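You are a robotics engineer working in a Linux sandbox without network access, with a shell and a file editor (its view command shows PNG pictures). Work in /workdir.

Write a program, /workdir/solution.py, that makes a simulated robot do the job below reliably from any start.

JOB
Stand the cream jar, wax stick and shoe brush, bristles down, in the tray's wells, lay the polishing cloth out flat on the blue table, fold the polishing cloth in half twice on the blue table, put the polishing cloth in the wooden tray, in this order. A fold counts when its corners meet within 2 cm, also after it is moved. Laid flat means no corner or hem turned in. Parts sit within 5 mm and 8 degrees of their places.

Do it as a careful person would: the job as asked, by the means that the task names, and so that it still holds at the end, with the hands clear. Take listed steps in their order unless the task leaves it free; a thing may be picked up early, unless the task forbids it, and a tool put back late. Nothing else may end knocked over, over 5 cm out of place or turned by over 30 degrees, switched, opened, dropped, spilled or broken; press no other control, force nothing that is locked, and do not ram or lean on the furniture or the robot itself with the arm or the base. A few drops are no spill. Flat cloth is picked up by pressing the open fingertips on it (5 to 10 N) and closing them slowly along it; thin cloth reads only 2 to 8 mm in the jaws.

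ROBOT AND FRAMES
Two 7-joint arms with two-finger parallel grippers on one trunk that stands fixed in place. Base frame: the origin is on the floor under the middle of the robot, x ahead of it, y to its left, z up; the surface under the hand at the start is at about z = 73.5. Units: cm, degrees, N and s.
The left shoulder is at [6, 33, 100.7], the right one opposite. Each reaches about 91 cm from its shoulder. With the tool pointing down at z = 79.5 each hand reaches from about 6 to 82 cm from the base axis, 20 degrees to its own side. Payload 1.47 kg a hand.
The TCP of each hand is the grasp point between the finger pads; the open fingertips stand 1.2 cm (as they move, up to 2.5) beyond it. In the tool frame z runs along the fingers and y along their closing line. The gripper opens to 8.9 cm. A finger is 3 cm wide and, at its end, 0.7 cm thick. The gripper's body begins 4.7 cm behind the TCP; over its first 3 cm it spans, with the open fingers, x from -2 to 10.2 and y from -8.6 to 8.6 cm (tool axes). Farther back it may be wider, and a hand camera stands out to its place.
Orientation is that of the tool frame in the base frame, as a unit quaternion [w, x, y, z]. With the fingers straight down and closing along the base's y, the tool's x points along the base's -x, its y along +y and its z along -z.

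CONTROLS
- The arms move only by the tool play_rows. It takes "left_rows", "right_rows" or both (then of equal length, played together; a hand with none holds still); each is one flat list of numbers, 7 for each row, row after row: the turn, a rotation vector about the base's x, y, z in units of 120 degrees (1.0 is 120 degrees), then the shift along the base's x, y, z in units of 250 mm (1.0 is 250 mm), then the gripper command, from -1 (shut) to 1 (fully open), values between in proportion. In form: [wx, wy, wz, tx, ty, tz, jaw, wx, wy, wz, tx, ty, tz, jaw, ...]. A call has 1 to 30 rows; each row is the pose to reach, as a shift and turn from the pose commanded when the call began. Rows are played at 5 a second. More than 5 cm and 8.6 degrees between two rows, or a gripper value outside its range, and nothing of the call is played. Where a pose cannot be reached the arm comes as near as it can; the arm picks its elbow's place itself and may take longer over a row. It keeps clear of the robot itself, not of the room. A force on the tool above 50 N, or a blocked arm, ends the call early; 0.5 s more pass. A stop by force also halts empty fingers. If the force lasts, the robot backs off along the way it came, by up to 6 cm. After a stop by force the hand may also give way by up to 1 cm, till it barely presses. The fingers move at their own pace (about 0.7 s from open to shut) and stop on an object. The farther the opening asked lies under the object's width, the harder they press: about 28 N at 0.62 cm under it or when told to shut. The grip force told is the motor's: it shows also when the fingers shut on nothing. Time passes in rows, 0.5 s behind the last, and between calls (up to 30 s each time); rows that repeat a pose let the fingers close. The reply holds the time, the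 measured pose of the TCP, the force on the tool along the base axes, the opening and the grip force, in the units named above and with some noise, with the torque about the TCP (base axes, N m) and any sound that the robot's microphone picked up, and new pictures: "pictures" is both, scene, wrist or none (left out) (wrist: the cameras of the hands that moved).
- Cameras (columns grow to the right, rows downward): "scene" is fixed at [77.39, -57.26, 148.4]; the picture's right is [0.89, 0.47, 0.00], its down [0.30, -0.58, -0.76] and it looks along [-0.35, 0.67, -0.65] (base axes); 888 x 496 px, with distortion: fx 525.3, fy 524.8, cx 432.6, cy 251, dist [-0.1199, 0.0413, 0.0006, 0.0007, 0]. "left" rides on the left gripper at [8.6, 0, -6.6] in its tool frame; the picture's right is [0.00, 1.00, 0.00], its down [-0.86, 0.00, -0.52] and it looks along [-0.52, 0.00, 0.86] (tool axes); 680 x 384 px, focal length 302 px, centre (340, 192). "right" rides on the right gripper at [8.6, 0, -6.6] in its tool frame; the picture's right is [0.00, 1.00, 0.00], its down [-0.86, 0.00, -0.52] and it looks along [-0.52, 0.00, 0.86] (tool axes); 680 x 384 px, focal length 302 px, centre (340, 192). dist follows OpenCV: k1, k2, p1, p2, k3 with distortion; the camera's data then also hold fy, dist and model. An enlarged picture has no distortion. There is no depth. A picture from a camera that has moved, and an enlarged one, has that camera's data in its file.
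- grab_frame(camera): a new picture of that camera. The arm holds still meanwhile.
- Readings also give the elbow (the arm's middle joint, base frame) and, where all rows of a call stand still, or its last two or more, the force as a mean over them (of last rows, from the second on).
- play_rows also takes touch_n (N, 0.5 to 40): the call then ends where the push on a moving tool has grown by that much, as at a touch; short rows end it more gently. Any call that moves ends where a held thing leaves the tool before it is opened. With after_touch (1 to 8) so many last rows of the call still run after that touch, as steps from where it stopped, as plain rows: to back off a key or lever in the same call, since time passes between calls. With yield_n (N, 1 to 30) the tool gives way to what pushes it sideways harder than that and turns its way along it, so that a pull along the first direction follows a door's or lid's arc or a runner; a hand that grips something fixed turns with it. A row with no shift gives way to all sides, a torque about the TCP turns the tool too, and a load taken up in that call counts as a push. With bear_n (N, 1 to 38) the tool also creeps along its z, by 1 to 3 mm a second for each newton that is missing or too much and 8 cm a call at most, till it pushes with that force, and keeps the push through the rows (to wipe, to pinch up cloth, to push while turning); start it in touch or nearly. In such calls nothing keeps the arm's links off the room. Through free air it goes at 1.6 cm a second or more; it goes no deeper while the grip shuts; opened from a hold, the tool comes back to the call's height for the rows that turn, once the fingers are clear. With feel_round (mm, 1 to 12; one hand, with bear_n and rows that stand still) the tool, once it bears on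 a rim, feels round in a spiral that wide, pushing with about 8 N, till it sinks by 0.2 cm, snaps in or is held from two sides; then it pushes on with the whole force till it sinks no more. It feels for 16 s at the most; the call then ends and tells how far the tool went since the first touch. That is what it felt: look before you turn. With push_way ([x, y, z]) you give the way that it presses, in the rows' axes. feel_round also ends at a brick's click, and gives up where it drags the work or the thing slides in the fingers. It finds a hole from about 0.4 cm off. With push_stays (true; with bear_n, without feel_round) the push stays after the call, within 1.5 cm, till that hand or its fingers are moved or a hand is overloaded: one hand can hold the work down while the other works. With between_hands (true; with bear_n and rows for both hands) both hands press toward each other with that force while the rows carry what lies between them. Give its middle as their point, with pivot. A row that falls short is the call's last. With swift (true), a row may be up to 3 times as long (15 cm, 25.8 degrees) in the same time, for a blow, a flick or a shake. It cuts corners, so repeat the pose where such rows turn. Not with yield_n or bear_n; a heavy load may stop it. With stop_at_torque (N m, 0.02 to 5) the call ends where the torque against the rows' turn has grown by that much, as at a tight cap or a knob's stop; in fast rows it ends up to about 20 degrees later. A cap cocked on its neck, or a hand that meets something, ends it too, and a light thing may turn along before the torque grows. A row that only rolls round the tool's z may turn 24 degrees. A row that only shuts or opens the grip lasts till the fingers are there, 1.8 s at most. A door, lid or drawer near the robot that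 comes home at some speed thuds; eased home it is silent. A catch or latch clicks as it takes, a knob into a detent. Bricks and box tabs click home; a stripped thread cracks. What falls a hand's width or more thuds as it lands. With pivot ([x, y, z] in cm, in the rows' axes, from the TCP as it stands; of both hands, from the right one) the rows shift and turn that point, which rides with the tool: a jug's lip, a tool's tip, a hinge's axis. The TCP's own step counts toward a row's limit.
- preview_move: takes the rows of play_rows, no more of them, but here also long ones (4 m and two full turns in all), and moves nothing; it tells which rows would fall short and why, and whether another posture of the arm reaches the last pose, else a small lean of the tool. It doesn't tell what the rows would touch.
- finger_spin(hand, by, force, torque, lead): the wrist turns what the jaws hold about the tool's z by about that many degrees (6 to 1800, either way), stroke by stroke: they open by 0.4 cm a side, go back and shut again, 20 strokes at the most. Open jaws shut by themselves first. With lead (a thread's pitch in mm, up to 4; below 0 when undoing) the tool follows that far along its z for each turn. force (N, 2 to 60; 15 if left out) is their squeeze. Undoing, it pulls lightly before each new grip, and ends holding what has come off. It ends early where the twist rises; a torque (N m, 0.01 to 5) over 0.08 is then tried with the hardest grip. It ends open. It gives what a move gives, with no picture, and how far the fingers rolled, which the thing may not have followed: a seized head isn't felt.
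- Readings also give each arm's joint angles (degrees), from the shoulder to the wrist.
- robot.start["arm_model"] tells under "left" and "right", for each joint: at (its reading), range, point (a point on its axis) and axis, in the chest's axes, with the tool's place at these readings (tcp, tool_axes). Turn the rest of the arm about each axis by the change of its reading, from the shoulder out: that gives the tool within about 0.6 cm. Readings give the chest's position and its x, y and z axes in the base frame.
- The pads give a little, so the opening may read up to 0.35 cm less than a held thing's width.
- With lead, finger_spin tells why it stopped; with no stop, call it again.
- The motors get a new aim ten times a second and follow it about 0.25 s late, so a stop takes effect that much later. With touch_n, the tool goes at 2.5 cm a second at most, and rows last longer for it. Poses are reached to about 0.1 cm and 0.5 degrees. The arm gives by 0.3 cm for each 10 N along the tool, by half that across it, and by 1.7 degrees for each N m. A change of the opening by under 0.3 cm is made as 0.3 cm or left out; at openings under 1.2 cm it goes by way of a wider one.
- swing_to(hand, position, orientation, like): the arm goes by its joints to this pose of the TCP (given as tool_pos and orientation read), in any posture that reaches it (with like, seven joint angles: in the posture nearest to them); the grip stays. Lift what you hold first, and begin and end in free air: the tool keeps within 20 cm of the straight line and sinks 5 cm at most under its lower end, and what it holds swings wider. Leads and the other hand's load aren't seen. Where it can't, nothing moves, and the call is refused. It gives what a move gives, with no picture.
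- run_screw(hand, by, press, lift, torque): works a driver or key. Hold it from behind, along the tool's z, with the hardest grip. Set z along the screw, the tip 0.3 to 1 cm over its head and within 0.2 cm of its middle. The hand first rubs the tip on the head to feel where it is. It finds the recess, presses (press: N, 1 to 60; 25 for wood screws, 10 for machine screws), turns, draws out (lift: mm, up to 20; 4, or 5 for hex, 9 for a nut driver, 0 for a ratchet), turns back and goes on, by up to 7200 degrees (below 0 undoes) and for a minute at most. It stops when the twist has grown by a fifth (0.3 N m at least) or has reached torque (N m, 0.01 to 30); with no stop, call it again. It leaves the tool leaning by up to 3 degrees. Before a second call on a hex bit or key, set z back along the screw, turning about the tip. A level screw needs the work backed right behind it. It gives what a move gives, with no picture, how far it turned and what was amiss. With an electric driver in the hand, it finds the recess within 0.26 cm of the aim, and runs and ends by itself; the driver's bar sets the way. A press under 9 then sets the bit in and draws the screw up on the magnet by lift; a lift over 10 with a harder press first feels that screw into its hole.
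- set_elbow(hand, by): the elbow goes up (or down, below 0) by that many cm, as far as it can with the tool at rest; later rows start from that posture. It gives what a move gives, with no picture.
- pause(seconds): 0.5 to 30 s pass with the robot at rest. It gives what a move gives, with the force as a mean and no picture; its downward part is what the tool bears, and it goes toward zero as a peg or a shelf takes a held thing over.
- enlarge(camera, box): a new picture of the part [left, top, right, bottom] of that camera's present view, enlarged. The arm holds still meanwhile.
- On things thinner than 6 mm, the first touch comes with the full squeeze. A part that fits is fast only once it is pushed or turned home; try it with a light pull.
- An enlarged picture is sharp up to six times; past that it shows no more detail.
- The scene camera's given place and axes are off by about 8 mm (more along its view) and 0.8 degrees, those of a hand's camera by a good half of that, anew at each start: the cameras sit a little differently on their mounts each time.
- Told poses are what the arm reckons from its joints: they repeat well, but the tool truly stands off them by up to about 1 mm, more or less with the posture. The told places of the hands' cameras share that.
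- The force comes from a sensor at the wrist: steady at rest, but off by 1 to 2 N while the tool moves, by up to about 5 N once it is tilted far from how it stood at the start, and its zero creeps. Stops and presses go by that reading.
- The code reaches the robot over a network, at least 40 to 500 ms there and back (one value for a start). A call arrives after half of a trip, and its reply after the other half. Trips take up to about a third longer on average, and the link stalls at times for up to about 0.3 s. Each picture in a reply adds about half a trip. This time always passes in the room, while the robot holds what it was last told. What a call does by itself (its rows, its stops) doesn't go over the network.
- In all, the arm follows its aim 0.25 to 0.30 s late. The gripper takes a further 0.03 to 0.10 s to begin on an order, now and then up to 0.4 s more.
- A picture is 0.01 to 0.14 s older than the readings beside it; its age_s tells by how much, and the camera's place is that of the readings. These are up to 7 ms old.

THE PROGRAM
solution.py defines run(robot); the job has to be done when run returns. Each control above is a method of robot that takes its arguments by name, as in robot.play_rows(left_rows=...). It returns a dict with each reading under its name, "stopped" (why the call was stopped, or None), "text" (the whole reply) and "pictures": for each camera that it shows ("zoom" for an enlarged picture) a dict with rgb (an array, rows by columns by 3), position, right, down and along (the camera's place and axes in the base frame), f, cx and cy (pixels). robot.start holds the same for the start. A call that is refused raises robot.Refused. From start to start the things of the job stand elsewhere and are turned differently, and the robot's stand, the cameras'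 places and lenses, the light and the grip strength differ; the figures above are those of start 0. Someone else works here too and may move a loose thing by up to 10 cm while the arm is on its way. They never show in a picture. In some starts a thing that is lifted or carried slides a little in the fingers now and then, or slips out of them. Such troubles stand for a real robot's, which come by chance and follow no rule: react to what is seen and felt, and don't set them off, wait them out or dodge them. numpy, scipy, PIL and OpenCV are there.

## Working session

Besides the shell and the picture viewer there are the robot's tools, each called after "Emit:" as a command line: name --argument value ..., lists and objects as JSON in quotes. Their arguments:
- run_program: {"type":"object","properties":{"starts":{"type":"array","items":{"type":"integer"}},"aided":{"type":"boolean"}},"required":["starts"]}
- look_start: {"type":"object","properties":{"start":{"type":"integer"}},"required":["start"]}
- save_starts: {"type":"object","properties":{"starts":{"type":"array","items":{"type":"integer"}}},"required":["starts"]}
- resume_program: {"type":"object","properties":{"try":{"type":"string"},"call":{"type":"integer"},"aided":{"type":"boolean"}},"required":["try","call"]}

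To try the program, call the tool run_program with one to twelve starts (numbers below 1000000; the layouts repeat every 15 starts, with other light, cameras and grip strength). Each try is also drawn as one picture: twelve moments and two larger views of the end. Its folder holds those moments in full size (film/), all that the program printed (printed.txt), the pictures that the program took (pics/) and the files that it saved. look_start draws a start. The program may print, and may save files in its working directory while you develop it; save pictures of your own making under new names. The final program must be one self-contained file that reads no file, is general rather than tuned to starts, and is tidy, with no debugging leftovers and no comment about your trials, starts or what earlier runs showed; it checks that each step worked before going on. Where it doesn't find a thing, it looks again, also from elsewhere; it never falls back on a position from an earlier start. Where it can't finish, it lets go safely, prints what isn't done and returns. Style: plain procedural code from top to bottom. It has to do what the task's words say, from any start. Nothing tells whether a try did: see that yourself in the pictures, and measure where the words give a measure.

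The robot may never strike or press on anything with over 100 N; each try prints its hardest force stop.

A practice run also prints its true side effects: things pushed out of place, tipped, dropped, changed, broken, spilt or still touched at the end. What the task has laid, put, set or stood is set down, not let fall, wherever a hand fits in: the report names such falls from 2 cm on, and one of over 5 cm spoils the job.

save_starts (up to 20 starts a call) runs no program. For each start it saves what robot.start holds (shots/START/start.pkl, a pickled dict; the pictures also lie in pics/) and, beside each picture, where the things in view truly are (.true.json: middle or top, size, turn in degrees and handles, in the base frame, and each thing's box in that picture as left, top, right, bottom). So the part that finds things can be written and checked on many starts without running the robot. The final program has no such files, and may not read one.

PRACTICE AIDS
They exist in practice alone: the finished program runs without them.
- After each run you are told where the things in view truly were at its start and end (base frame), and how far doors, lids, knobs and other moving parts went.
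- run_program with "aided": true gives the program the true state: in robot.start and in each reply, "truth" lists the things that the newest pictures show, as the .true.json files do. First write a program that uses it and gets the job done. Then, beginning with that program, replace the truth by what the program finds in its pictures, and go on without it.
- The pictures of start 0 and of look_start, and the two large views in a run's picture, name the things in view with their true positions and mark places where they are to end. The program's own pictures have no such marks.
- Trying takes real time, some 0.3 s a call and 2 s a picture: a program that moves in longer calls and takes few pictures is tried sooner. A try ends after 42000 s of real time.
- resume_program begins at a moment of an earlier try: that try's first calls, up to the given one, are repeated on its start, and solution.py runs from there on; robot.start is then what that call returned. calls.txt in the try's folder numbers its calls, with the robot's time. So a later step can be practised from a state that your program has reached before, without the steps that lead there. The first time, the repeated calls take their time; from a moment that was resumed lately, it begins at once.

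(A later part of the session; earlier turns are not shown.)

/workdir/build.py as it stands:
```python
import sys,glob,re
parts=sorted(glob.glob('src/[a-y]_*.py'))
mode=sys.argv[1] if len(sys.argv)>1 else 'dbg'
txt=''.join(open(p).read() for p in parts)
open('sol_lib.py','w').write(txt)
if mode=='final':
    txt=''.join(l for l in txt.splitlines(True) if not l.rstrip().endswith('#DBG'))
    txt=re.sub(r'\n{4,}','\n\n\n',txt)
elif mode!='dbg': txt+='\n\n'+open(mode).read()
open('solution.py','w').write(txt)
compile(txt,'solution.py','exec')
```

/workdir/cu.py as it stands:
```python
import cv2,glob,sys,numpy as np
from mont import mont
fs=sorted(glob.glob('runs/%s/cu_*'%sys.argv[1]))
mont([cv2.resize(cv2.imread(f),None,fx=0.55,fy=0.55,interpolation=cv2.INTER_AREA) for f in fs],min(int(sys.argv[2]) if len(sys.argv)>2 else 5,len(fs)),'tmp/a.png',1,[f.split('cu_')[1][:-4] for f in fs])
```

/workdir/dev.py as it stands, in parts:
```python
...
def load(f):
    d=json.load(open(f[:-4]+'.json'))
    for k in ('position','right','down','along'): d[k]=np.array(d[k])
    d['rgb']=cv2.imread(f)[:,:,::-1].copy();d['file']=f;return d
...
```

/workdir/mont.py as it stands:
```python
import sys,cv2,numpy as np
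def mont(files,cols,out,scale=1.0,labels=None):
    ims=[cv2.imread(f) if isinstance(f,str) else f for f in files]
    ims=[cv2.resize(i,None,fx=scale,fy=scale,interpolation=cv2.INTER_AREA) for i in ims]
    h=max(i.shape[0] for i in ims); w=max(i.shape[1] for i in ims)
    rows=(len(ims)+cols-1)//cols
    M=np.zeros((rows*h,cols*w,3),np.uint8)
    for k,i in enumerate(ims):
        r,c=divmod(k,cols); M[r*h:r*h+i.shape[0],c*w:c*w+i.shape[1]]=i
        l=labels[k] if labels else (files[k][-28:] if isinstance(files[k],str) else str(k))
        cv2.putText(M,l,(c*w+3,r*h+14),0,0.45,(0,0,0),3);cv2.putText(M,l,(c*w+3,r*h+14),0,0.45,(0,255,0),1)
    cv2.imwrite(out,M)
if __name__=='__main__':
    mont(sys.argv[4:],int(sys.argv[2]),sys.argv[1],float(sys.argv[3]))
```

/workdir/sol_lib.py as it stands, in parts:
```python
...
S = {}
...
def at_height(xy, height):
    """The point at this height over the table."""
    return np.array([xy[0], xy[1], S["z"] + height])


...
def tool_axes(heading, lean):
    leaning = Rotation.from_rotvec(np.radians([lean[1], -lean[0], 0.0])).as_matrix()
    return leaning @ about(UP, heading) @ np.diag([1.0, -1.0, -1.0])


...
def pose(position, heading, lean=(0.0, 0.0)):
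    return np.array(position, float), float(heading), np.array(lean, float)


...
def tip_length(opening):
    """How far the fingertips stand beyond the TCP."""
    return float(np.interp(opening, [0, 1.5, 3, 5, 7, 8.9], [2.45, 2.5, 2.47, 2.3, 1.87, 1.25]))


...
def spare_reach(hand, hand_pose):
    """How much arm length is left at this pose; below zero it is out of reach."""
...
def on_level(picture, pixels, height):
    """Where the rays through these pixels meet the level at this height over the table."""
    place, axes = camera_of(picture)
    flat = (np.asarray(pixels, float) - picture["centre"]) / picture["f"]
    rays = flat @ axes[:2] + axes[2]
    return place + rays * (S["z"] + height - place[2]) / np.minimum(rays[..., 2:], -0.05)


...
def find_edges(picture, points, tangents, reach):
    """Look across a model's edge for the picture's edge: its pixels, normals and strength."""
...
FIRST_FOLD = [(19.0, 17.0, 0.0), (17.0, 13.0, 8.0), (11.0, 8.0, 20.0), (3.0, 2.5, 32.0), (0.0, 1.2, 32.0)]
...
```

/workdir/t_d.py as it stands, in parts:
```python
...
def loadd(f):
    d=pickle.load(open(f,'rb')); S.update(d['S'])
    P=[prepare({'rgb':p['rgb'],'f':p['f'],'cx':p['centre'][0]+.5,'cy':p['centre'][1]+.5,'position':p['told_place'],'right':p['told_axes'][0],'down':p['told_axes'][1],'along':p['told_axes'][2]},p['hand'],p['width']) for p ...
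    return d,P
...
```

```bash
cd /workdir && python3 build.py && cat src/c_items.py && cat t_d.py | head -40
```

```text
# ---------------------------------------------------------------- getting to know the place

def look_down():
    """Pictures of the whole table from above, one from each hand."""
    move({hand: [raised(hand, 18.0), view_pose((62.0, SIDE[hand] * 20.0), 42.0)] for hand in HANDS},
         step=4.8, widths=dict.fromkeys(HANDS, FULL_OPEN), settle=2)
    for hand in HANDS:
        S["posture"].setdefault(hand, list(S["now"][hand + "_joint angles"]))
        unwind(hand)
    return [take_picture(hand) for hand in HANDS]


def free_spot(pictures, near, radius):
    """The spot closest to this one with so much bare blue table all round it, or None."""
    grid = map_points(*S["table"], 0.5, 0.0)
    blue = np.any([sample(colours(picture)["blue"], project(picture, grid)) > 0.5 for picture in pictures], 0)
    room = 0.5 * ndimage.distance_transform_edt(np.pad(ndimage.median_filter(blue, 3), 1))[1:-1, 1:-1]
    spots = grid[room >= radius][:, :2]
    return spots[np.argmin(length(spots - near))] if len(spots) else None


def feel_table(spot):
    """Measure the table's height by touching it."""
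    travel({"right": pose(at_height(spot, 6.0), 0.0)})
    if touch_down("right", 8.0):
        S["now"] = S["robot"].pause(seconds=0.5)
        S["z"] = tcp("right")[2] - tip_length(FULL_OPEN) - 0.03 * max(force("right")[2], 0.0)
    note('table z', S["z"], force("right"))  #DBG


def survey():
    """Find the table and the tray, and see how the cameras sit on the hands."""
    move({hand: [raised(hand, 30.0), pose(at_height((46.0, SIDE[hand] * 25.0), 33.0), 0.0)] for hand in HANDS},
         step=4.8, settle=0)
    pictures = look_down()
    S["cast"] = {picture["hand"]: measure_cast(picture) for picture in pictures}
    S["table"] = measure_table(pictures)
    if S["table"] is None:
        return False
    spot = free_spot(pictures, (45.0, -20.0), 7.0)
    if spot is not None:
        feel_table(spot)
    S["tray"] = search_tray(pictures)
    for hand, views in (("left", [((2, -2), 18.5, -90, 10), ((1, -2), 11.0, 0, 15)]),
                        ("right", [((2, -10), 20.0, 90, 31), ((-2, -7), 11.5, 40, 20)])):
        park(OTHER[hand])
        for offset, height, heading, pitch in views:
            travel({hand: reaching(hand, at_height(S["tray"][:2] + offset, height), heading, pitch * way(heading))})
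            pictures.append(take_picture(hand))
    S["tray"], quality = fit_tray(pictures, S["tray"], calibrate=True, reaches=(12, 8, 5, 3, 2, 2))
    S["table"] = measure_table(pictures[:2])
    note('survey', S["tray"], quality, S["mount"], S["table"].ravel(), S["cast"])  #DBG
    return quality > 0.3


def refresh_tray(pictures):
    """Check that the tray is where it was, else find it anew; tells whether it is seen."""
    tray, quality = fit_tray(pictures, S["tray"])
    note('tray', tray, quality)  #DBG
    if quality < 0.45:
        tray, quality = fit_tray(pictures, search_tray(pictures), reaches=(10, 6, 4, 2.5, 2))
        note('tray anew', tray, quality)  #DBG
    if quality >= 0.45:
        S["tray"] = tray
    return quality >= 0.45


# ---------------------------------------------------------------- room among the things

def gap_to(name, frame, points):
    """The distance of each point from a thing; below zero inside it."""
    thing = THINGS[name]
    local = np.abs((points - middle_of(name, frame)) @ frame[1])
    if name == "shoe brush":
        beyond = local - np.array([thing["span"], thing["width"], thing["height"]]) / 2
    else:
        beyond = np.c_[length(local[:, :2]) - thing["width"] / 2, local[:, 2] - thing["height"] / 2]
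    return length(np.maximum(beyond, 0)) + np.minimum(beyond.max(1), 0)


def clearance(points, name):
    """The least room that these points have from the tray, the other things and the surroundings."""
    gaps = [gap_to(other, frame, points) for other, frame in S["frames"].items() if other != name]
    floor = points[:, 2] - S["z"] - TRAY_HEIGHT * over_tray(points, 0.4)
    return min(np.min(gap) for gap in [*gaps, floor + 0.6, -np.max(intrusions(points), 0)])


def in_cloth(points, pictures):
    """Which points lie before the cloth in all pictures that show them, and so may lie in it."""
    inside, seen = points[:, 2] < S["z"] + 9.0, False
    for picture in pictures:
        pixels = project(picture, points)
        shown = sample(picture["clear"], pixels) > 0.5
        inside = inside & (~shown | (sample(colours(picture)["cloth"], pixels) > 0.3))
        seen = seen | shown
    return inside & seen


# ---------------------------------------------------------------- standing the things in the wells
# A hold is a thing's frame in the axes of the tool that grips it.

def well_frame(name):
    return on_tray(WELLS[name], TRAY_FLOOR), about(UP, S["tray"][2] + 90.0)


def hold_of(frame, hand_pose):
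    axes = tool_axes(*hand_pose[1:])
    return (frame[0] - hand_pose[0]) @ axes, axes.T @ frame[1]


def frame_of(hold, hand_pose):
    return in_base(hold[0], hand_pose), tool_axes(*hand_pose[1:]) @ hold[1]


def pose_for(hand, hold, frame, turn=0.0):
    """The hand's pose that brings what it holds to this frame, turned about the vertical."""
    axes = about(UP, turn) @ frame[1] @ hold[1].T
    return pose(frame[0] - axes @ hold[0], *heading_and_lean(axes, outward(hand, frame[0])))


def squared(name, hold):
    """The hold once the closing fingers have turned and centred the thing between them."""
    axes = hold[1]
    up = unit(axes[:, 2] * [1, 0, 1])
    long = np.cross([0, 1, 0], up)
    long = long * np.sign(long @ axes[:, 0]) if name == "shoe brush" else long
    axes = np.c_[long, np.cross(up, long), up]
    grip = placed(UP * THINGS[name]["grip"], hold) * [1, 0, 1]
    return grip - up * THINGS[name]["grip"], axes


def grasp_pose(name, frame, heading, pitch, roll):
    """The pose at which the fingertips grip the thing, high enough to stay above the tray's rim."""
    lean = pitch * way(heading) + roll * way(heading + 90)
    axes, grip = tool_axes(heading, lean), placed(UP * THINGS[name]["grip"], frame)
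    lowest = 2.25 if frame[1][2, 2] > 0.7 else 0.3
    depth = (grip[2] - S["z"] - lowest - 1.5 * abs(axes[2, 0])) / -axes[2, 2]
    return pose(grip + (depth - tip_length(THINGS[name]["width"])) * axes[:, 2], heading, lean)


def strain(hand, hand_pose):
    """A cost for poses near the end of the arm's reach or of the wrist's roll."""
    spare = min(spare_reach(hand, hand_pose), spare_reach(hand, shifted(hand_pose, 5 * UP)))
    if spare < 0.4:
        return np.inf
    return max(0.0, 2.5 - spare) + max(0.0, abs(hand_pose[1] - outward(hand, hand_pose[0])) - 100) / 25


def best_turn(hand, name, hold, goal):
    """The turn of the thing at its goal that suits the hand best, with its cost."""
    width = THINGS[name]["width"] + 1.4
    points = np.vstack([finger_points(width), body_points(width)])
    options = []
    for turn in range(0, 360, 180 if name == "shoe brush" else 30):
        hand_pose = pose_for(hand, hold, goal, turn)
        room = clearance(in_base(points, hand_pose), name)
        options.append((strain(hand, hand_pose) + (np.inf if room < 0.3 else 6 * max(0.0, 0.8 - room))
                        + 0.5 * abs(way(hand_pose[1] - S["tray"][2])[0]), turn))
    return min(options)


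def plan_grasp(name, frame, pictures):
    """The best hand, grasp and opening for the thing, and a spot to set it down first if need be; or None."""
    upright, best, placing = frame[1][2, 2] > 0.7, (np.inf, None), {}
    along = angle_of(frame[1][:, 0 if upright else 2])
    spot = free_spot(pictures, S["tray"][:2] + [0.0, -20.0], 7.0)
    for hand in HANDS:
        for heading in along + np.arange(0, 360, 15 if upright and name != "shoe brush" else 180):
            heading = nearest_turn(heading, outward(hand, frame[0]))
            for pitch, roll in product(range(-30, 31, 10) if upright else (-55, -45, 45, 55), range(-20, 21, 4)):
                hand_pose = grasp_pose(name, frame, heading, pitch, roll)
                cost = strain(hand, hand_pose) + (pitch / 18) ** 2 + abs(roll) / 2
                if cost >= best[0]:
                    continue
                if (hand, pitch) not in placing:
                    hold = squared(name, hold_of(frame, hand_pose))
                    placing[hand, pitch] = best_turn(hand, name, hold, well_frame(name))[0] if upright else np.inf
                direct = abs(roll) <= 4 and placing[hand, pitch] < 8
                cost += placing[hand, pitch] if direct else np.inf if spot is None else 8
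                for extra in (2.4, 1.4):
                    width = THINGS[name]["width"] + extra
                    fingers, body = (np.vstack([in_base(points, shifted(hand_pose, lift * UP)) for lift in lifts])
                                     for points, lifts in ((finger_points(width), (0, 2)), (body_points(width), (0,))))
                    room = min(clearance(fingers, name), clearance(body, name) - 0.3)
                    pushed = np.max(intrusions(body + 8 * UP))
                    total = (cost + 2.4 - extra + (np.inf if room < 0.2 else 4 * max(0.0, 0.8 - room))
                             + 0.5 * max(pushed, 0.0)
                             + 30 * in_cloth(fingers, pictures).mean() + 10 * in_cloth(body, pictures).mean())
                    if total < best[0]:
                        best = (total, (hand, (heading, pitch, roll), width, None if direct else spot))
    note('plan', name, best)  #DBG
    return best[1]


def look_closely(hand, name, frame):
    """The thing's frame as the hand's camera now sees it, or None; also the picture."""
    picture = take_picture(hand)
    seen, quality = fit_standing(name, [picture], frame)
    note('close', name, seen[0], angle_of(seen[1][:, 0]), quality, tr(name, 'centre'), tr(name, 'yaw'))  #DBG
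    if quality < 0.38:
        S["misses"].append(frame[0])
        seen = search_thing(name, [picture], least=0.6)
    return seen, picture


def pick_up(name, frame, pictures):
    """Grip the thing; gives the hand, its hold and where to set it down first, or None."""
    thing = THINGS[name]
    for _ in range(3):
        plan = plan_grasp(name, frame, pictures)
        if plan is None:
            return None
        hand, (heading, pitch, roll), width, spot = plan
        park(OTHER[hand])
        planned = frame
        for height in (thing["height"] + 4.0, thing["height"] - 1.0):
            if name == "shoe brush":
                heading = nearest_turn(angle_of(frame[1][:, 0]), heading, 180.0)
            hover = shifted(grasp_pose(name, frame, heading, pitch, roll), height * UP)
            if height > thing["height"]:
                travel({hand: reaching(hand, *hover, spare=0.3)}, {hand: width})
            else:
                go(hand, hover, step=2.0, settle=2)
            frame, picture = look_closely(hand, name, frame)
            if frame is None:
                return None
            if length(frame[0] - planned[0]) > 1.5:
                pictures = [*pictures, picture]
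                break
        else:
            break
    else:
        return None
    if name == "shoe brush":
        heading = nearest_turn(angle_of(frame[1][:, 0]), heading, 180.0)
    grasp = grasp_pose(name, frame, heading, pitch, roll)
    if go(hand, shifted(grasp, (thing["height"] - 1.5) * UP), grasp, step=0.5, touch_n=6.0) \
            and tcp(hand)[2] > grasp[0][2] + 0.5:
        return None
    set_jaws({hand: thing["width"] - 1.0}, rows=5, wait=3)
    note('gripped', opening(hand), S["now"][hand + "_grip_force"], force(hand))  #DBG
    if not holds(hand, name):
        set_jaws({hand: width})
        return None
    gripped = frame if abs(roll) > 4 else frame_of(squared(name, hold_of(frame, pose_now(hand))), pose_now(hand))
    seen, quality = fit_thing(name, [take_picture(hand)], gripped, np.append(way(heading), 0.0), slack=0.4)
    note('hold', seen[0] - gripped[0], quality, middle_of(name, seen), tr(name, 'centre'), tr(name, 'tilt'))  #DBG
    return hand, hold_of(seen if quality > 0.45 else gripped, pose_now(hand)), spot


def holds(hand, name):
    return -0.5 < opening(hand) - THINGS[name]["width"] < 0.35


def see_hold(hand, name, hold):
    """How the thing sits in the fingers now; also the picture, with the thing masked out."""
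    picture = take_picture(hand)
    axes, frame = axes_now(hand), frame_of(hold, pose_now(hand))
    same = fit_thing(name, [picture], frame, axes.T[0], slack=0.15)
    seen, quality = fit_thing(name, [picture], frame, axes.T[[0, 2]], axes.T[1], slack=0.6)
    picture["clear"] &= ~hull_mask(picture, placed(np.vstack(THINGS[name]["parts"]), frame), 10)
    note('see_hold', 'same', same[0][0] - frame[0], same[1], 'free', seen[0] - frame[0], np.degrees(np.arcsin(seen[1][:, 2] @ axes[:, 0] - frame[1][:, 2] @ axes[:, 0])), quality, 'TRUE', np.array(tr(name, 'centre') or [0, 0, 0]) - middle_of(name, frame), tr(name, 'tilt'))  #DBG
    return hold, picture


def carry(hand, name, hold, target, pictures):
    """Lift the thing over what is in its way and bring the hand to the target; tells whether it came along."""
    start = pose_now(hand)
    foot, end = frame_of(hold, start)[0], frame_of(hold, target)[0]
    ring = circle((0, 0), THINGS[name]["span"] / 2 + 2.5, 12)
    track = (np.linspace(foot[:2], end[:2], 20)[:, None] + ring).reshape(-1, 2)
    for height in np.arange(TRAY_HEIGHT + 1.2, 11.0):
        points = np.c_[track, np.full(len(track), S["z"] + height - 0.8)]
        if clearance(points, name) > 0.3 and not in_cloth(points, pictures).any():
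            break
    note('carry at', height)  #DBG
    lifted = reaching(hand, start[0] + (S["z"] + height - foot[2]) * UP, *start[1:], spare=0.3)
    over = reaching(hand, target[0] + max(0.0, S["z"] + height - end[2]) * UP, *target[1:], spare=0.3)
    return not (go(hand, lifted, step=1.5, settle=0) or not holds(hand, name)
                or go(hand, over, target, step=2.5, settle=2) or not holds(hand, name))


def lower_into(hand, target, depth):
    """Lower the thing from this depth over the target, feeling round for the well; tells whether it is in."""
    for offset in [np.zeros(2), *circle((0, 0), 0.2, 6), *circle((0, 0), 0.4, 8)]:
        aim = shifted(target, np.append(offset, 0.0))
        go(hand, shifted(aim, depth * UP), step=1.0)
        go(hand, shifted(aim, -0.3 * UP), step=0.25, touch_n=3.0)
        note('lower', offset, tcp(hand)[2] - target[0][2], force(hand), S["now"][hand + "_torque"], opening(hand))  #DBG
        if tcp(hand)[2] - target[0][2] < 1.0:
            return True
        go(hand, shifted(pose_now(hand), 0.5 * UP), step=1.0, settle=0)
    return False


def put_in_well(hand, name, hold, pictures):
    """Carry the held thing to its well and stand it there."""
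    rim = TRAY_HEIGHT - TRAY_FLOOR
    for _ in range(3):
        cost, turn = best_turn(hand, name, hold, well_frame(name))
        target = pose_for(hand, hold, well_frame(name), turn)
        if not carry(hand, name, hold, shifted(target, (rim + 1.5) * UP), pictures):
            return
        hold, picture = see_hold(hand, name, hold)
        refresh_tray([picture])
        aim = pose_for(hand, hold, well_frame(name), turn)
        if length(aim[0] - target[0]) < 1.5 and lower_into(hand, aim, rim + 0.5):
            return


def put_on_table(hand, name, hold, spot, pictures):
    """Stand the held thing on this spot, from where it can be taken with a better grasp."""
    goal = (at_height(spot, 0.0), np.eye(3))
    target = pose_for(hand, hold, goal, best_turn(hand, name, hold, goal)[1])
    if carry(hand, name, hold, shifted(target, 2.0 * UP), pictures):
        touch_down(hand, 2.6)


def let_go(hand, width):
    set_jaws({hand: width}, rows=3)
    go(hand, raised(hand, 13.0), step=1.5)


def stands_in_well(name, pictures):
    frame, quality = fit_standing(name, pictures, well_frame(name), [0.4], hidden=2.0)
    note('in well', name, frame[0] - well_frame(name)[0], quality, tr(name, 'centre'), tr(name, 'tilt'))  #DBG
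    return quality > 0.3 and length(frame[0] - well_frame(name)[0]) < 0.5


def stand_in_well(name):
    """Find the thing, carry it to its well and check that it stands there."""
    for _ in range(5):
        pictures = look_down()
        refresh_tray(pictures)
        for other in THINGS:
            frame = well_frame(other) if other in S["stood"] else search_thing(other, pictures)
            S["frames"].pop(other, None)
            S["frames"].update({} if frame is None else {other: frame})
        if name not in S["frames"]:
            continue
        picked = pick_up(name, S["frames"][name], pictures)
        if picked is None:
            continue
        hand, hold, spot = picked
        if spot is None:
            put_in_well(hand, name, hold, pictures)
        else:
            put_on_table(hand, name, hold, spot, pictures)
        let_go(hand, THINGS[name]["width"] + 1.4)
        if spot is None and stands_in_well(name, [take_picture(hand)]):
            S["stood"].append(name)
            return True
    return False
from t_cl import *
import pickle,os
SZ=int(os.environ.get("SZ",190)); NC=int(os.environ.get("NC",10))
def loadd(f):
    d=pickle.load(open(f,'rb')); S.update(d['S'])
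    P=[prepare({'rgb':p['rgb'],'f':p['f'],'cx':p['centre'][0]+.5,'cy':p['centre'][1]+.5,'position':p['told_place'],'right':p['told_axes'][0],'down':p['told_axes'][1],'along':p['told_axes'][2]},p['hand'],p['width']) for p in d['pictures']]
    return d,P
if __name__=='__main__':
    ims=[];lab=[]
    for run in sys.argv[1:]:
        for f in sorted(glob.glob(f'runs/{run}/d*.pkl')):
            d,P=loadd(f); line=d.get('line')
            if line is None: continue
            ims.append(draw(P,line,outline_corners(line),d['truth'][0] if d.get('truth') else None,span=42,size=SZ,marks=[g[0] for g in (d.get('grasps') or {}).values()])); lab.append(f[14:-11]+' %.0f %s'%(area(line),d['truth'][1] if d.get('truth') else ''))
        while len(ims)%NC: ims.append(np.zeros((SZ,SZ,3),'u1')); lab.append('')
    mont(ims,NC,'tmp/a.png',1,lab)
```

```bash
cd /workdir && cat > t_r.py <<'E'
from sol_lib import *
S['z']=73.5
def tp(xy,h,heading,lean):
    return pose(at_height(xy,h)-tip_length(0)*tool_axes(heading,lean)[:,2],heading,lean)
for y in (0,-5,-10,-15):
    for x in (48.5,53):
        print(y,x,[(t,round(spare_reach('left',tp((x,y),1.2,90,(-t,0))),1),round(spare_reach('left',tp((x,y),1.2,90,(-t,-12))),1)) for t in (0,15,25,35,45)])
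print('fold1 90')
for lane in (-5.5,-10.5,-20.5):
    print(lane,[round(spare_reach('left',tp((36.5,lane+6-b),h,0,(0,-t))),1) for b,h,t in FIRST_FOLD],[round(spare_reach('right',tp((62,lane+6-b),h,0,(0,-t))),1) for b,h,t in FIRST_FOLD])
E
python3 t_r.py; python3 cu.py 046_start5 4
```

```text
0 48.5 [(0, np.float64(18.7), np.float64(21.9)), (15, np.float64(12.8), np.float64(15.9)), (25, np.float64(8.7), np.float64(11.7)), (35, np.float64(4.7), np.float64(7.5)), (45, np.float64(0.8), np.float64(3.5))]
0 53 [(0, np.float64(15.1), np.float64(18.1)), (15, np.float64(9.0), np.float64(11.9)), (25, np.float64(4.8), np.float64(7.6)), (35, np.float64(0.7), np.float64(3.4)), (45, np.float64(-3.2), np.float64(-0.7))]
-5 48.5 [(0, np.float64(15.5), np.float64(19.0)), (15, np.float64(9.9), np.float64(13.3)), (25, np.float64(6.0), np.float64(9.3)), (35, np.float64(2.2), np.float64(5.3)), (45, np.float64(-1.6), np.float64(1.4))]
-5 53 [(0, np.float64(12.0), np.float64(15.4)), (15, np.float64(6.2), np.float64(9.5)), (25, np.float64(2.3), np.float64(5.4)), (35, np.float64(-1.7), np.float64(1.3)), (45, np.float64(-5.5), np.float64(-2.7))]
-10 48.5 [(0, np.float64(12.0), np.float64(15.8)), (15, np.float64(6.7), np.float64(10.4)), (25, np.float64(3.1), np.float64(6.6)), (35, np.float64(-0.6), np.float64(2.8)), (45, np.float64(-4.2), np.float64(-1.0))]
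-10 53 [(0, np.float64(8.8), np.float64(12.4)), (15, np.float64(3.3), np.float64(6.8)), (25, np.float64(-0.5), np.float64(2.9)), (35, np.float64(-4.3), np.float64(-1.1)), (45, np.float64(-8.0), np.float64(-4.9))]
-15 48.5 [(0, np.float64(8.4), np.float64(12.4)), (15, np.float64(3.4), np.float64(7.3)), (25, np.float64(-0.1), np.float64(3.7)), (35, np.float64(-3.6), np.float64(0.0)), (45, np.float64(-7.1), np.float64(-3.6))]
-15 53 [(0, np.float64(5.3), np.float64(9.2)), (15, np.float64(0.1), np.float64(3.8)), (25, np.float64(-3.6), np.float64(0.1)), (35, np.float64(-7.2), np.float64(-3.7)), (45, np.float64(-10.7), np.float64(-7.4))]
fold1 90
-5.5 [np.float64(10.0), np.float64(16.0), np.float64(26.2), np.float64(34.8), np.float64(36.3)] [np.float64(11.9), np.float64(11.3), np.float64(7.5), np.float64(0.3), np.float64(-1.7)]
-10.5 [np.float64(5.8), np.float64(11.9), np.float64(22.3), np.float64(31.6), np.float64(33.4)] [np.float64(12.9), np.float64(12.8), np.float64(9.8), np.float64(3.4), np.float64(1.5)]
-20.5 [np.float64(-2.8), np.float64(3.4), np.float64(14.1), np.float64(24.3), np.float64(26.4)] [np.float64(13.6), np.float64(14.6), np.float64(13.5), np.float64(8.8), np.float64(7.3)]
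```

View /workdir/tmp/a.png

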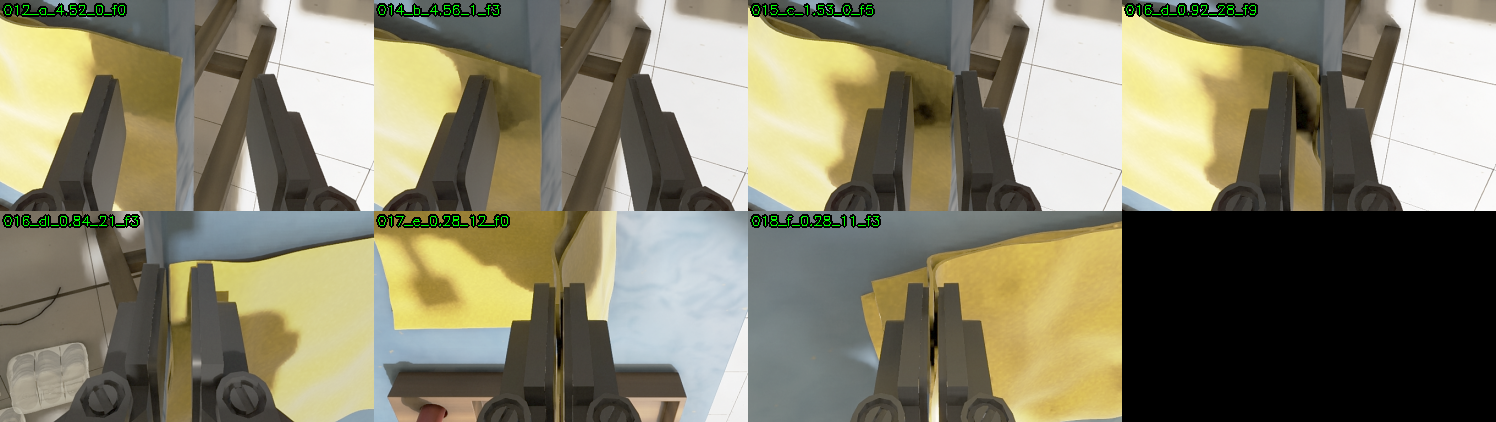

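```bash
cd /workdir && python3 - <<'E'
import json,glob
for f in sorted(glob.glob('shots/*/pics/*scene.true.json')+glob.glob('shots/*/*scene.true.json'))[:30]:
    d=json.load(open(f)); T=d if isinstance(d,list) else d.get('things',d)
    for t in T:
        if 'table' in t['name']: print(f,{k:v for k,v in t.items() if k not in('box',)})
E
ls runs/020_* -d; ls runs/038_* -d; ls runs/020_start0/*.pkl | head -3
```

```text
shots/0/pics/000_scene.true.json {'name': 'blue table', 'top': [59.0, 0.5, 73.5], 'size': [49.0, 63.0], 'yaw': 0.0}
shots/1/pics/000_scene.true.json {'name': 'blue table', 'top': [59.0, 5.5, 73.5], 'size': [49.0, 63.0], 'yaw': 0.0}
shots/10/pics/000_scene.true.json {'name': 'blue table', 'top': [59.0, 0.5, 73.5], 'size': [49.0, 63.0], 'yaw': 0.0}
shots/11/pics/000_scene.true.json {'name': 'blue table', 'top': [59.0, 0.5, 73.5], 'size': [49.0, 63.0], 'yaw': 0.0}
shots/12/pics/000_scene.true.json {'name': 'blue table', 'top': [59.0, 0.5, 73.5], 'size': [49.0, 63.0], 'yaw': 0.0}
shots/13/pics/000_scene.true.json {'name': 'blue table', 'top': [59.0, 0.5, 73.5], 'size': [49.0, 63.0], 'yaw': 0.0}
shots/14/pics/000_scene.true.json {'name': 'blue table', 'top': [59.0, 5.5, 73.5], 'size': [49.0, 63.0], 'yaw': 0.0}
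shots/15/pics/000_scene.true.json {'name': 'blue table', 'top': [59.0, 0.5, 73.5], 'size': [49.0, 63.0], 'yaw': 0.0}
shots/16/pics/000_scene.true.json {'name': 'blue table', 'top': [59.0, 5.5, 73.5], 'size': [49.0, 63.0], 'yaw': 0.0}
shots/17/pics/000_scene.true.json {'name': 'blue table', 'top': [59.0, 0.5, 73.5], 'size': [49.0, 63.0], 'yaw': 0.0}
shots/18/pics/000_scene.true.json {'name': 'blue table', 'top': [59.0, -9.5, 73.5], 'size': [49.0, 63.0], 'yaw': 0.0}
shots/19/pics/000_scene.true.json {'name': 'blue table', 'top': [59.0, 5.5, 73.5], 'size': [49.0, 63.0], 'yaw': 0.0}
shots/2/pics/000_scene.true.json {'name': 'blue table', 'top': [59.0, 0.5, 73.5], 'size': [49.0, 63.0], 'yaw': 0.0}
shots/20/pics/000_scene.true.json {'name': 'blue table', 'top': [59.0, 0.5, 73.5], 'size': [49.0, 63.0], 'yaw': 0.0}
shots/21/pics/000_scene.true.json {'name': 'blue table', 'top': [59.0, 0.5, 73.5], 'size': [49.0, 63.0], 'yaw': 0.0}
shots/22/pics/000_scene.true.json {'name': 'blue table', 'top': [59.0, 0.5, 73.5], 'size': [49.0, 63.0], 'yaw': 0.0}
shots/23/pics/000_scene.true.json {'name': 'blue table', 'top': [59.0, 0.5, 73.5], 'size': [49.0, 63.0], 'yaw': 0.0}
shots/24/pics/000_scene.true.json {'name': 'blue table', 'top': [59.0, 0.5, 73.5], 'size': [49.0, 63.0], 'yaw': 0.0}
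shots/25/pics/000_scene.true.json {'name': 'blue table', 'top': [59.0, 0.5, 73.5], 'size': [49.0, 63.0], 'yaw': 0.0}
shots/26/pics/000_scene.true.json {'name': 'blue table', 'top': [59.0, 0.5, 73.5], 'size': [49.0, 63.0], 'yaw': 0.0}
shots/27/pics/000_scene.true.json {'name': 'blue table', 'top': [59.0, 0.5, 73.5], 'size': [49.0, 63.0], 'yaw': 0.0}
shots/28/pics/000_scene.true.json {'name': 'blue table', 'top': [59.0, 0.5, 73.5], 'size': [49.0, 63.0], 'yaw': 0.0}
shots/29/pics/000_scene.true.json {'name': 'blue table', 'top': [59.0, 5.5, 73.5], 'size': [49.0, 63.0], 'yaw': 0.0}
shots/3/pics/000_scene.true.json {'name': 'blue table', 'top': [59.0, -9.5, 73.5], 'size': [49.0, 63.0], 'yaw': 0.0}
shots/30/pics/000_scene.true.json {'name': 'blue table', 'top': [59.0, 0.5, 73.5], 'size': [49.0, 63.0], 'yaw': 0.0}
shots/31/pics/000_scene.true.json {'name': 'blue table', 'top': [59.0, 5.5, 73.5], 'size': [49.0, 63.0], 'yaw': 0.0}
shots/32/pics/000_scene.true.json {'name': 'blue table', 'top': [59.0, 0.5, 73.5], 'size': [49.0, 63.0], 'yaw': 0.0}
shots/33/pics/000_scene.true.json {'name': 'blue table', 'top': [59.0, -9.5, 73.5], 'size': [49.0, 63.0], 'yaw': 0.0}
shots/34/pics/000_scene.true.json {'name': 'blue table', 'top': [59.0, 5.5, 73.5], 'size': [49.0, 63.0], 'yaw': 0.0}
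shots/4/pics/000_scene.true.json {'name': 'blue table', 'top': [59.0, 5.5, 73.5], 'size': [49.0, 63.0], 'yaw': 0.0}
runs/020_start0
runs/020_start13
runs/020_start2
runs/020_start3
runs/020_start4
runs/020_start5
runs/020_start7
runs/020_start8
runs/038_start5
runs/020_start0/d076_spread.pkl
runs/020_start0/d095_spread.pkl
runs/020_start0/d114_spread.pkl
```

```bash
cd /workdir && cat > t_edge.py <<'E'
from t_d import *
def near_edge(pictures, x):
    ys = np.arange(S["table"][0][1] + 3, S["table"][1][1] - 3, 0.5)
    for reach in (10, 3):
        points = np.c_[np.full(len(ys), x), ys, np.full(len(ys), S["z"])]
        spots = []
        for picture in pictures:
            found, _, strength = find_edges(picture, points, np.array([0.0, 1.0, 0.0]), reach)
            spots.append(on_level(picture, found[strength > 0.5], 0.0))
        each=[(round(float(np.median(s[:,0])),2),len(s),round(float(np.polyfit(s[:,1],s[:,0],1)[0]*57),2)) for s in spots if len(s)>3]
        x = np.median(np.vstack(spots)[:, 0])
    return x, each
for run in sorted(glob.glob('runs/020_*')+glob.glob('runs/038_*')+glob.glob('runs/016_*')):
    fs=sorted(glob.glob(run+'/d*_spread.pkl')+glob.glob(run+'/d*_see.pkl'))
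    for f in fs[1:3]:
        d,P=loadd(f); print(f[5:], round(S['table'][0][0],2), *near_edge(P,S['table'][0][0]))
E
python3 t_edge.py
```

```text
016_start0/d090_spread.pkl 35.0 34.101743641805385 [(34.03, 58, -0.07), (34.24, 58, -0.15)]
016_start0/d107_spread.pkl 35.0 34.13380526914945 [(34.01, 58, -0.12), (34.23, 59, -0.13)]
016_start1/d109_spread.pkl 35.0 33.96750914027956 [(33.93, 59, -0.48), (34.06, 58, -0.27)]
016_start1/d123_spread.pkl 35.0 33.9793705417288 [(33.93, 59, -0.52), (34.11, 61, -0.3)]
016_start3/d094_spread.pkl 35.0 34.02039737611751 [(34.02, 59, 0.19), (34.0, 64, 0.24)]
016_start3/d111_spread.pkl 35.0 34.05198971690811 [(34.05, 59, 0.09), (34.02, 65, 0.19)]
016_start5/d101_spread.pkl 35.0 34.104378695825076 [(34.01, 61, -0.02), (34.14, 67, -0.2)]
016_start5/d118_spread.pkl 35.0 34.061368433468786 [(33.99, 62, 0.1), (34.13, 66, -0.22)]
016_start7/d094_spread.pkl 34.6 33.981701729327 [(33.94, 58, -0.21), (34.03, 61, -0.08)]
016_start7/d111_spread.pkl 34.6 33.93662980669357 [(33.91, 58, -0.36), (34.08, 60, -0.32)]
016_start8/d106_spread.pkl 34.2 33.97918898927381 [(33.94, 59, -0.2), (34.1, 66, -0.37)]
016_start8/d121_spread.pkl 34.2 34.03311700702538 [(33.96, 59, -0.13), (34.06, 66, -0.19)]
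020_start0/d095_spread.pkl 34.6 34.069025889808486 [(34.0, 58, -0.05), (34.2, 58, -0.13)]
020_start0/d114_spread.pkl 34.6 34.06719182849205 [(33.98, 58, -0.06), (34.21, 58, -0.15)]
020_start13/d096_spread.pkl 35.0 34.00005210080352 [(34.01, 60, 0.15), (33.94, 62, 0.02)]
020_start13/d116_spread.pkl 35.0 33.95975300163247 [(33.99, 60, 0.2), (33.91, 61, -0.02)]
020_start2/d100_spread.pkl 35.4 34.00707643435439 [(33.99, 61, -0.14), (34.08, 62, -0.26)]
020_start2/d119_spread.pkl 35.4 34.00532908084527 [(33.98, 55, 0.05), (34.04, 62, -0.27)]
020_start3/d102_spread.pkl 35.0 34.037897633653486 [(34.04, 59, 0.26), (34.04, 64, 0.18)]
020_start3/d121_spread.pkl 35.0 33.99129477993836 [(34.01, 59, 0.21), (33.97, 64, 0.31)]
020_start4/d096_spread.pkl 35.0 34.079115558144174 [(34.07, 57, 0.02), (34.09, 64, -0.34)]
020_start5/d096_spread.pkl 35.0 34.087351370394344 [(34.09, 61, -0.39), (34.08, 66, -0.07)]
020_start5/d115_spread.pkl 35.0 34.01635966198519 [(33.98, 62, 0.19), (34.03, 66, -0.09)]
020_start7/d102_spread.pkl 34.72 33.998611704681934 [(33.98, 59, -0.04), (34.06, 60, -0.05)]
020_start7/d121_spread.pkl 34.72 33.91982857009831 [(33.91, 59, -0.01), (34.06, 61, -0.14)]
020_start8/d108_spread.pkl 34.2 33.96026363273124 [(33.95, 60, -0.33), (34.07, 66, -0.27)]
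020_start8/d127_spread.pkl 34.2 34.01457815127122 [(33.95, 60, -0.21), (34.05, 67, -0.1)]
038_start5/d021_see.pkl 35.0 33.992701525746334 [(33.95, 61, -0.22), (34.08, 66, -0.14)]
038_start5/d036_see.pkl 35.0 34.061337387165466 [(34.06, 63, -0.07), (34.06, 67, -0.13)]
```

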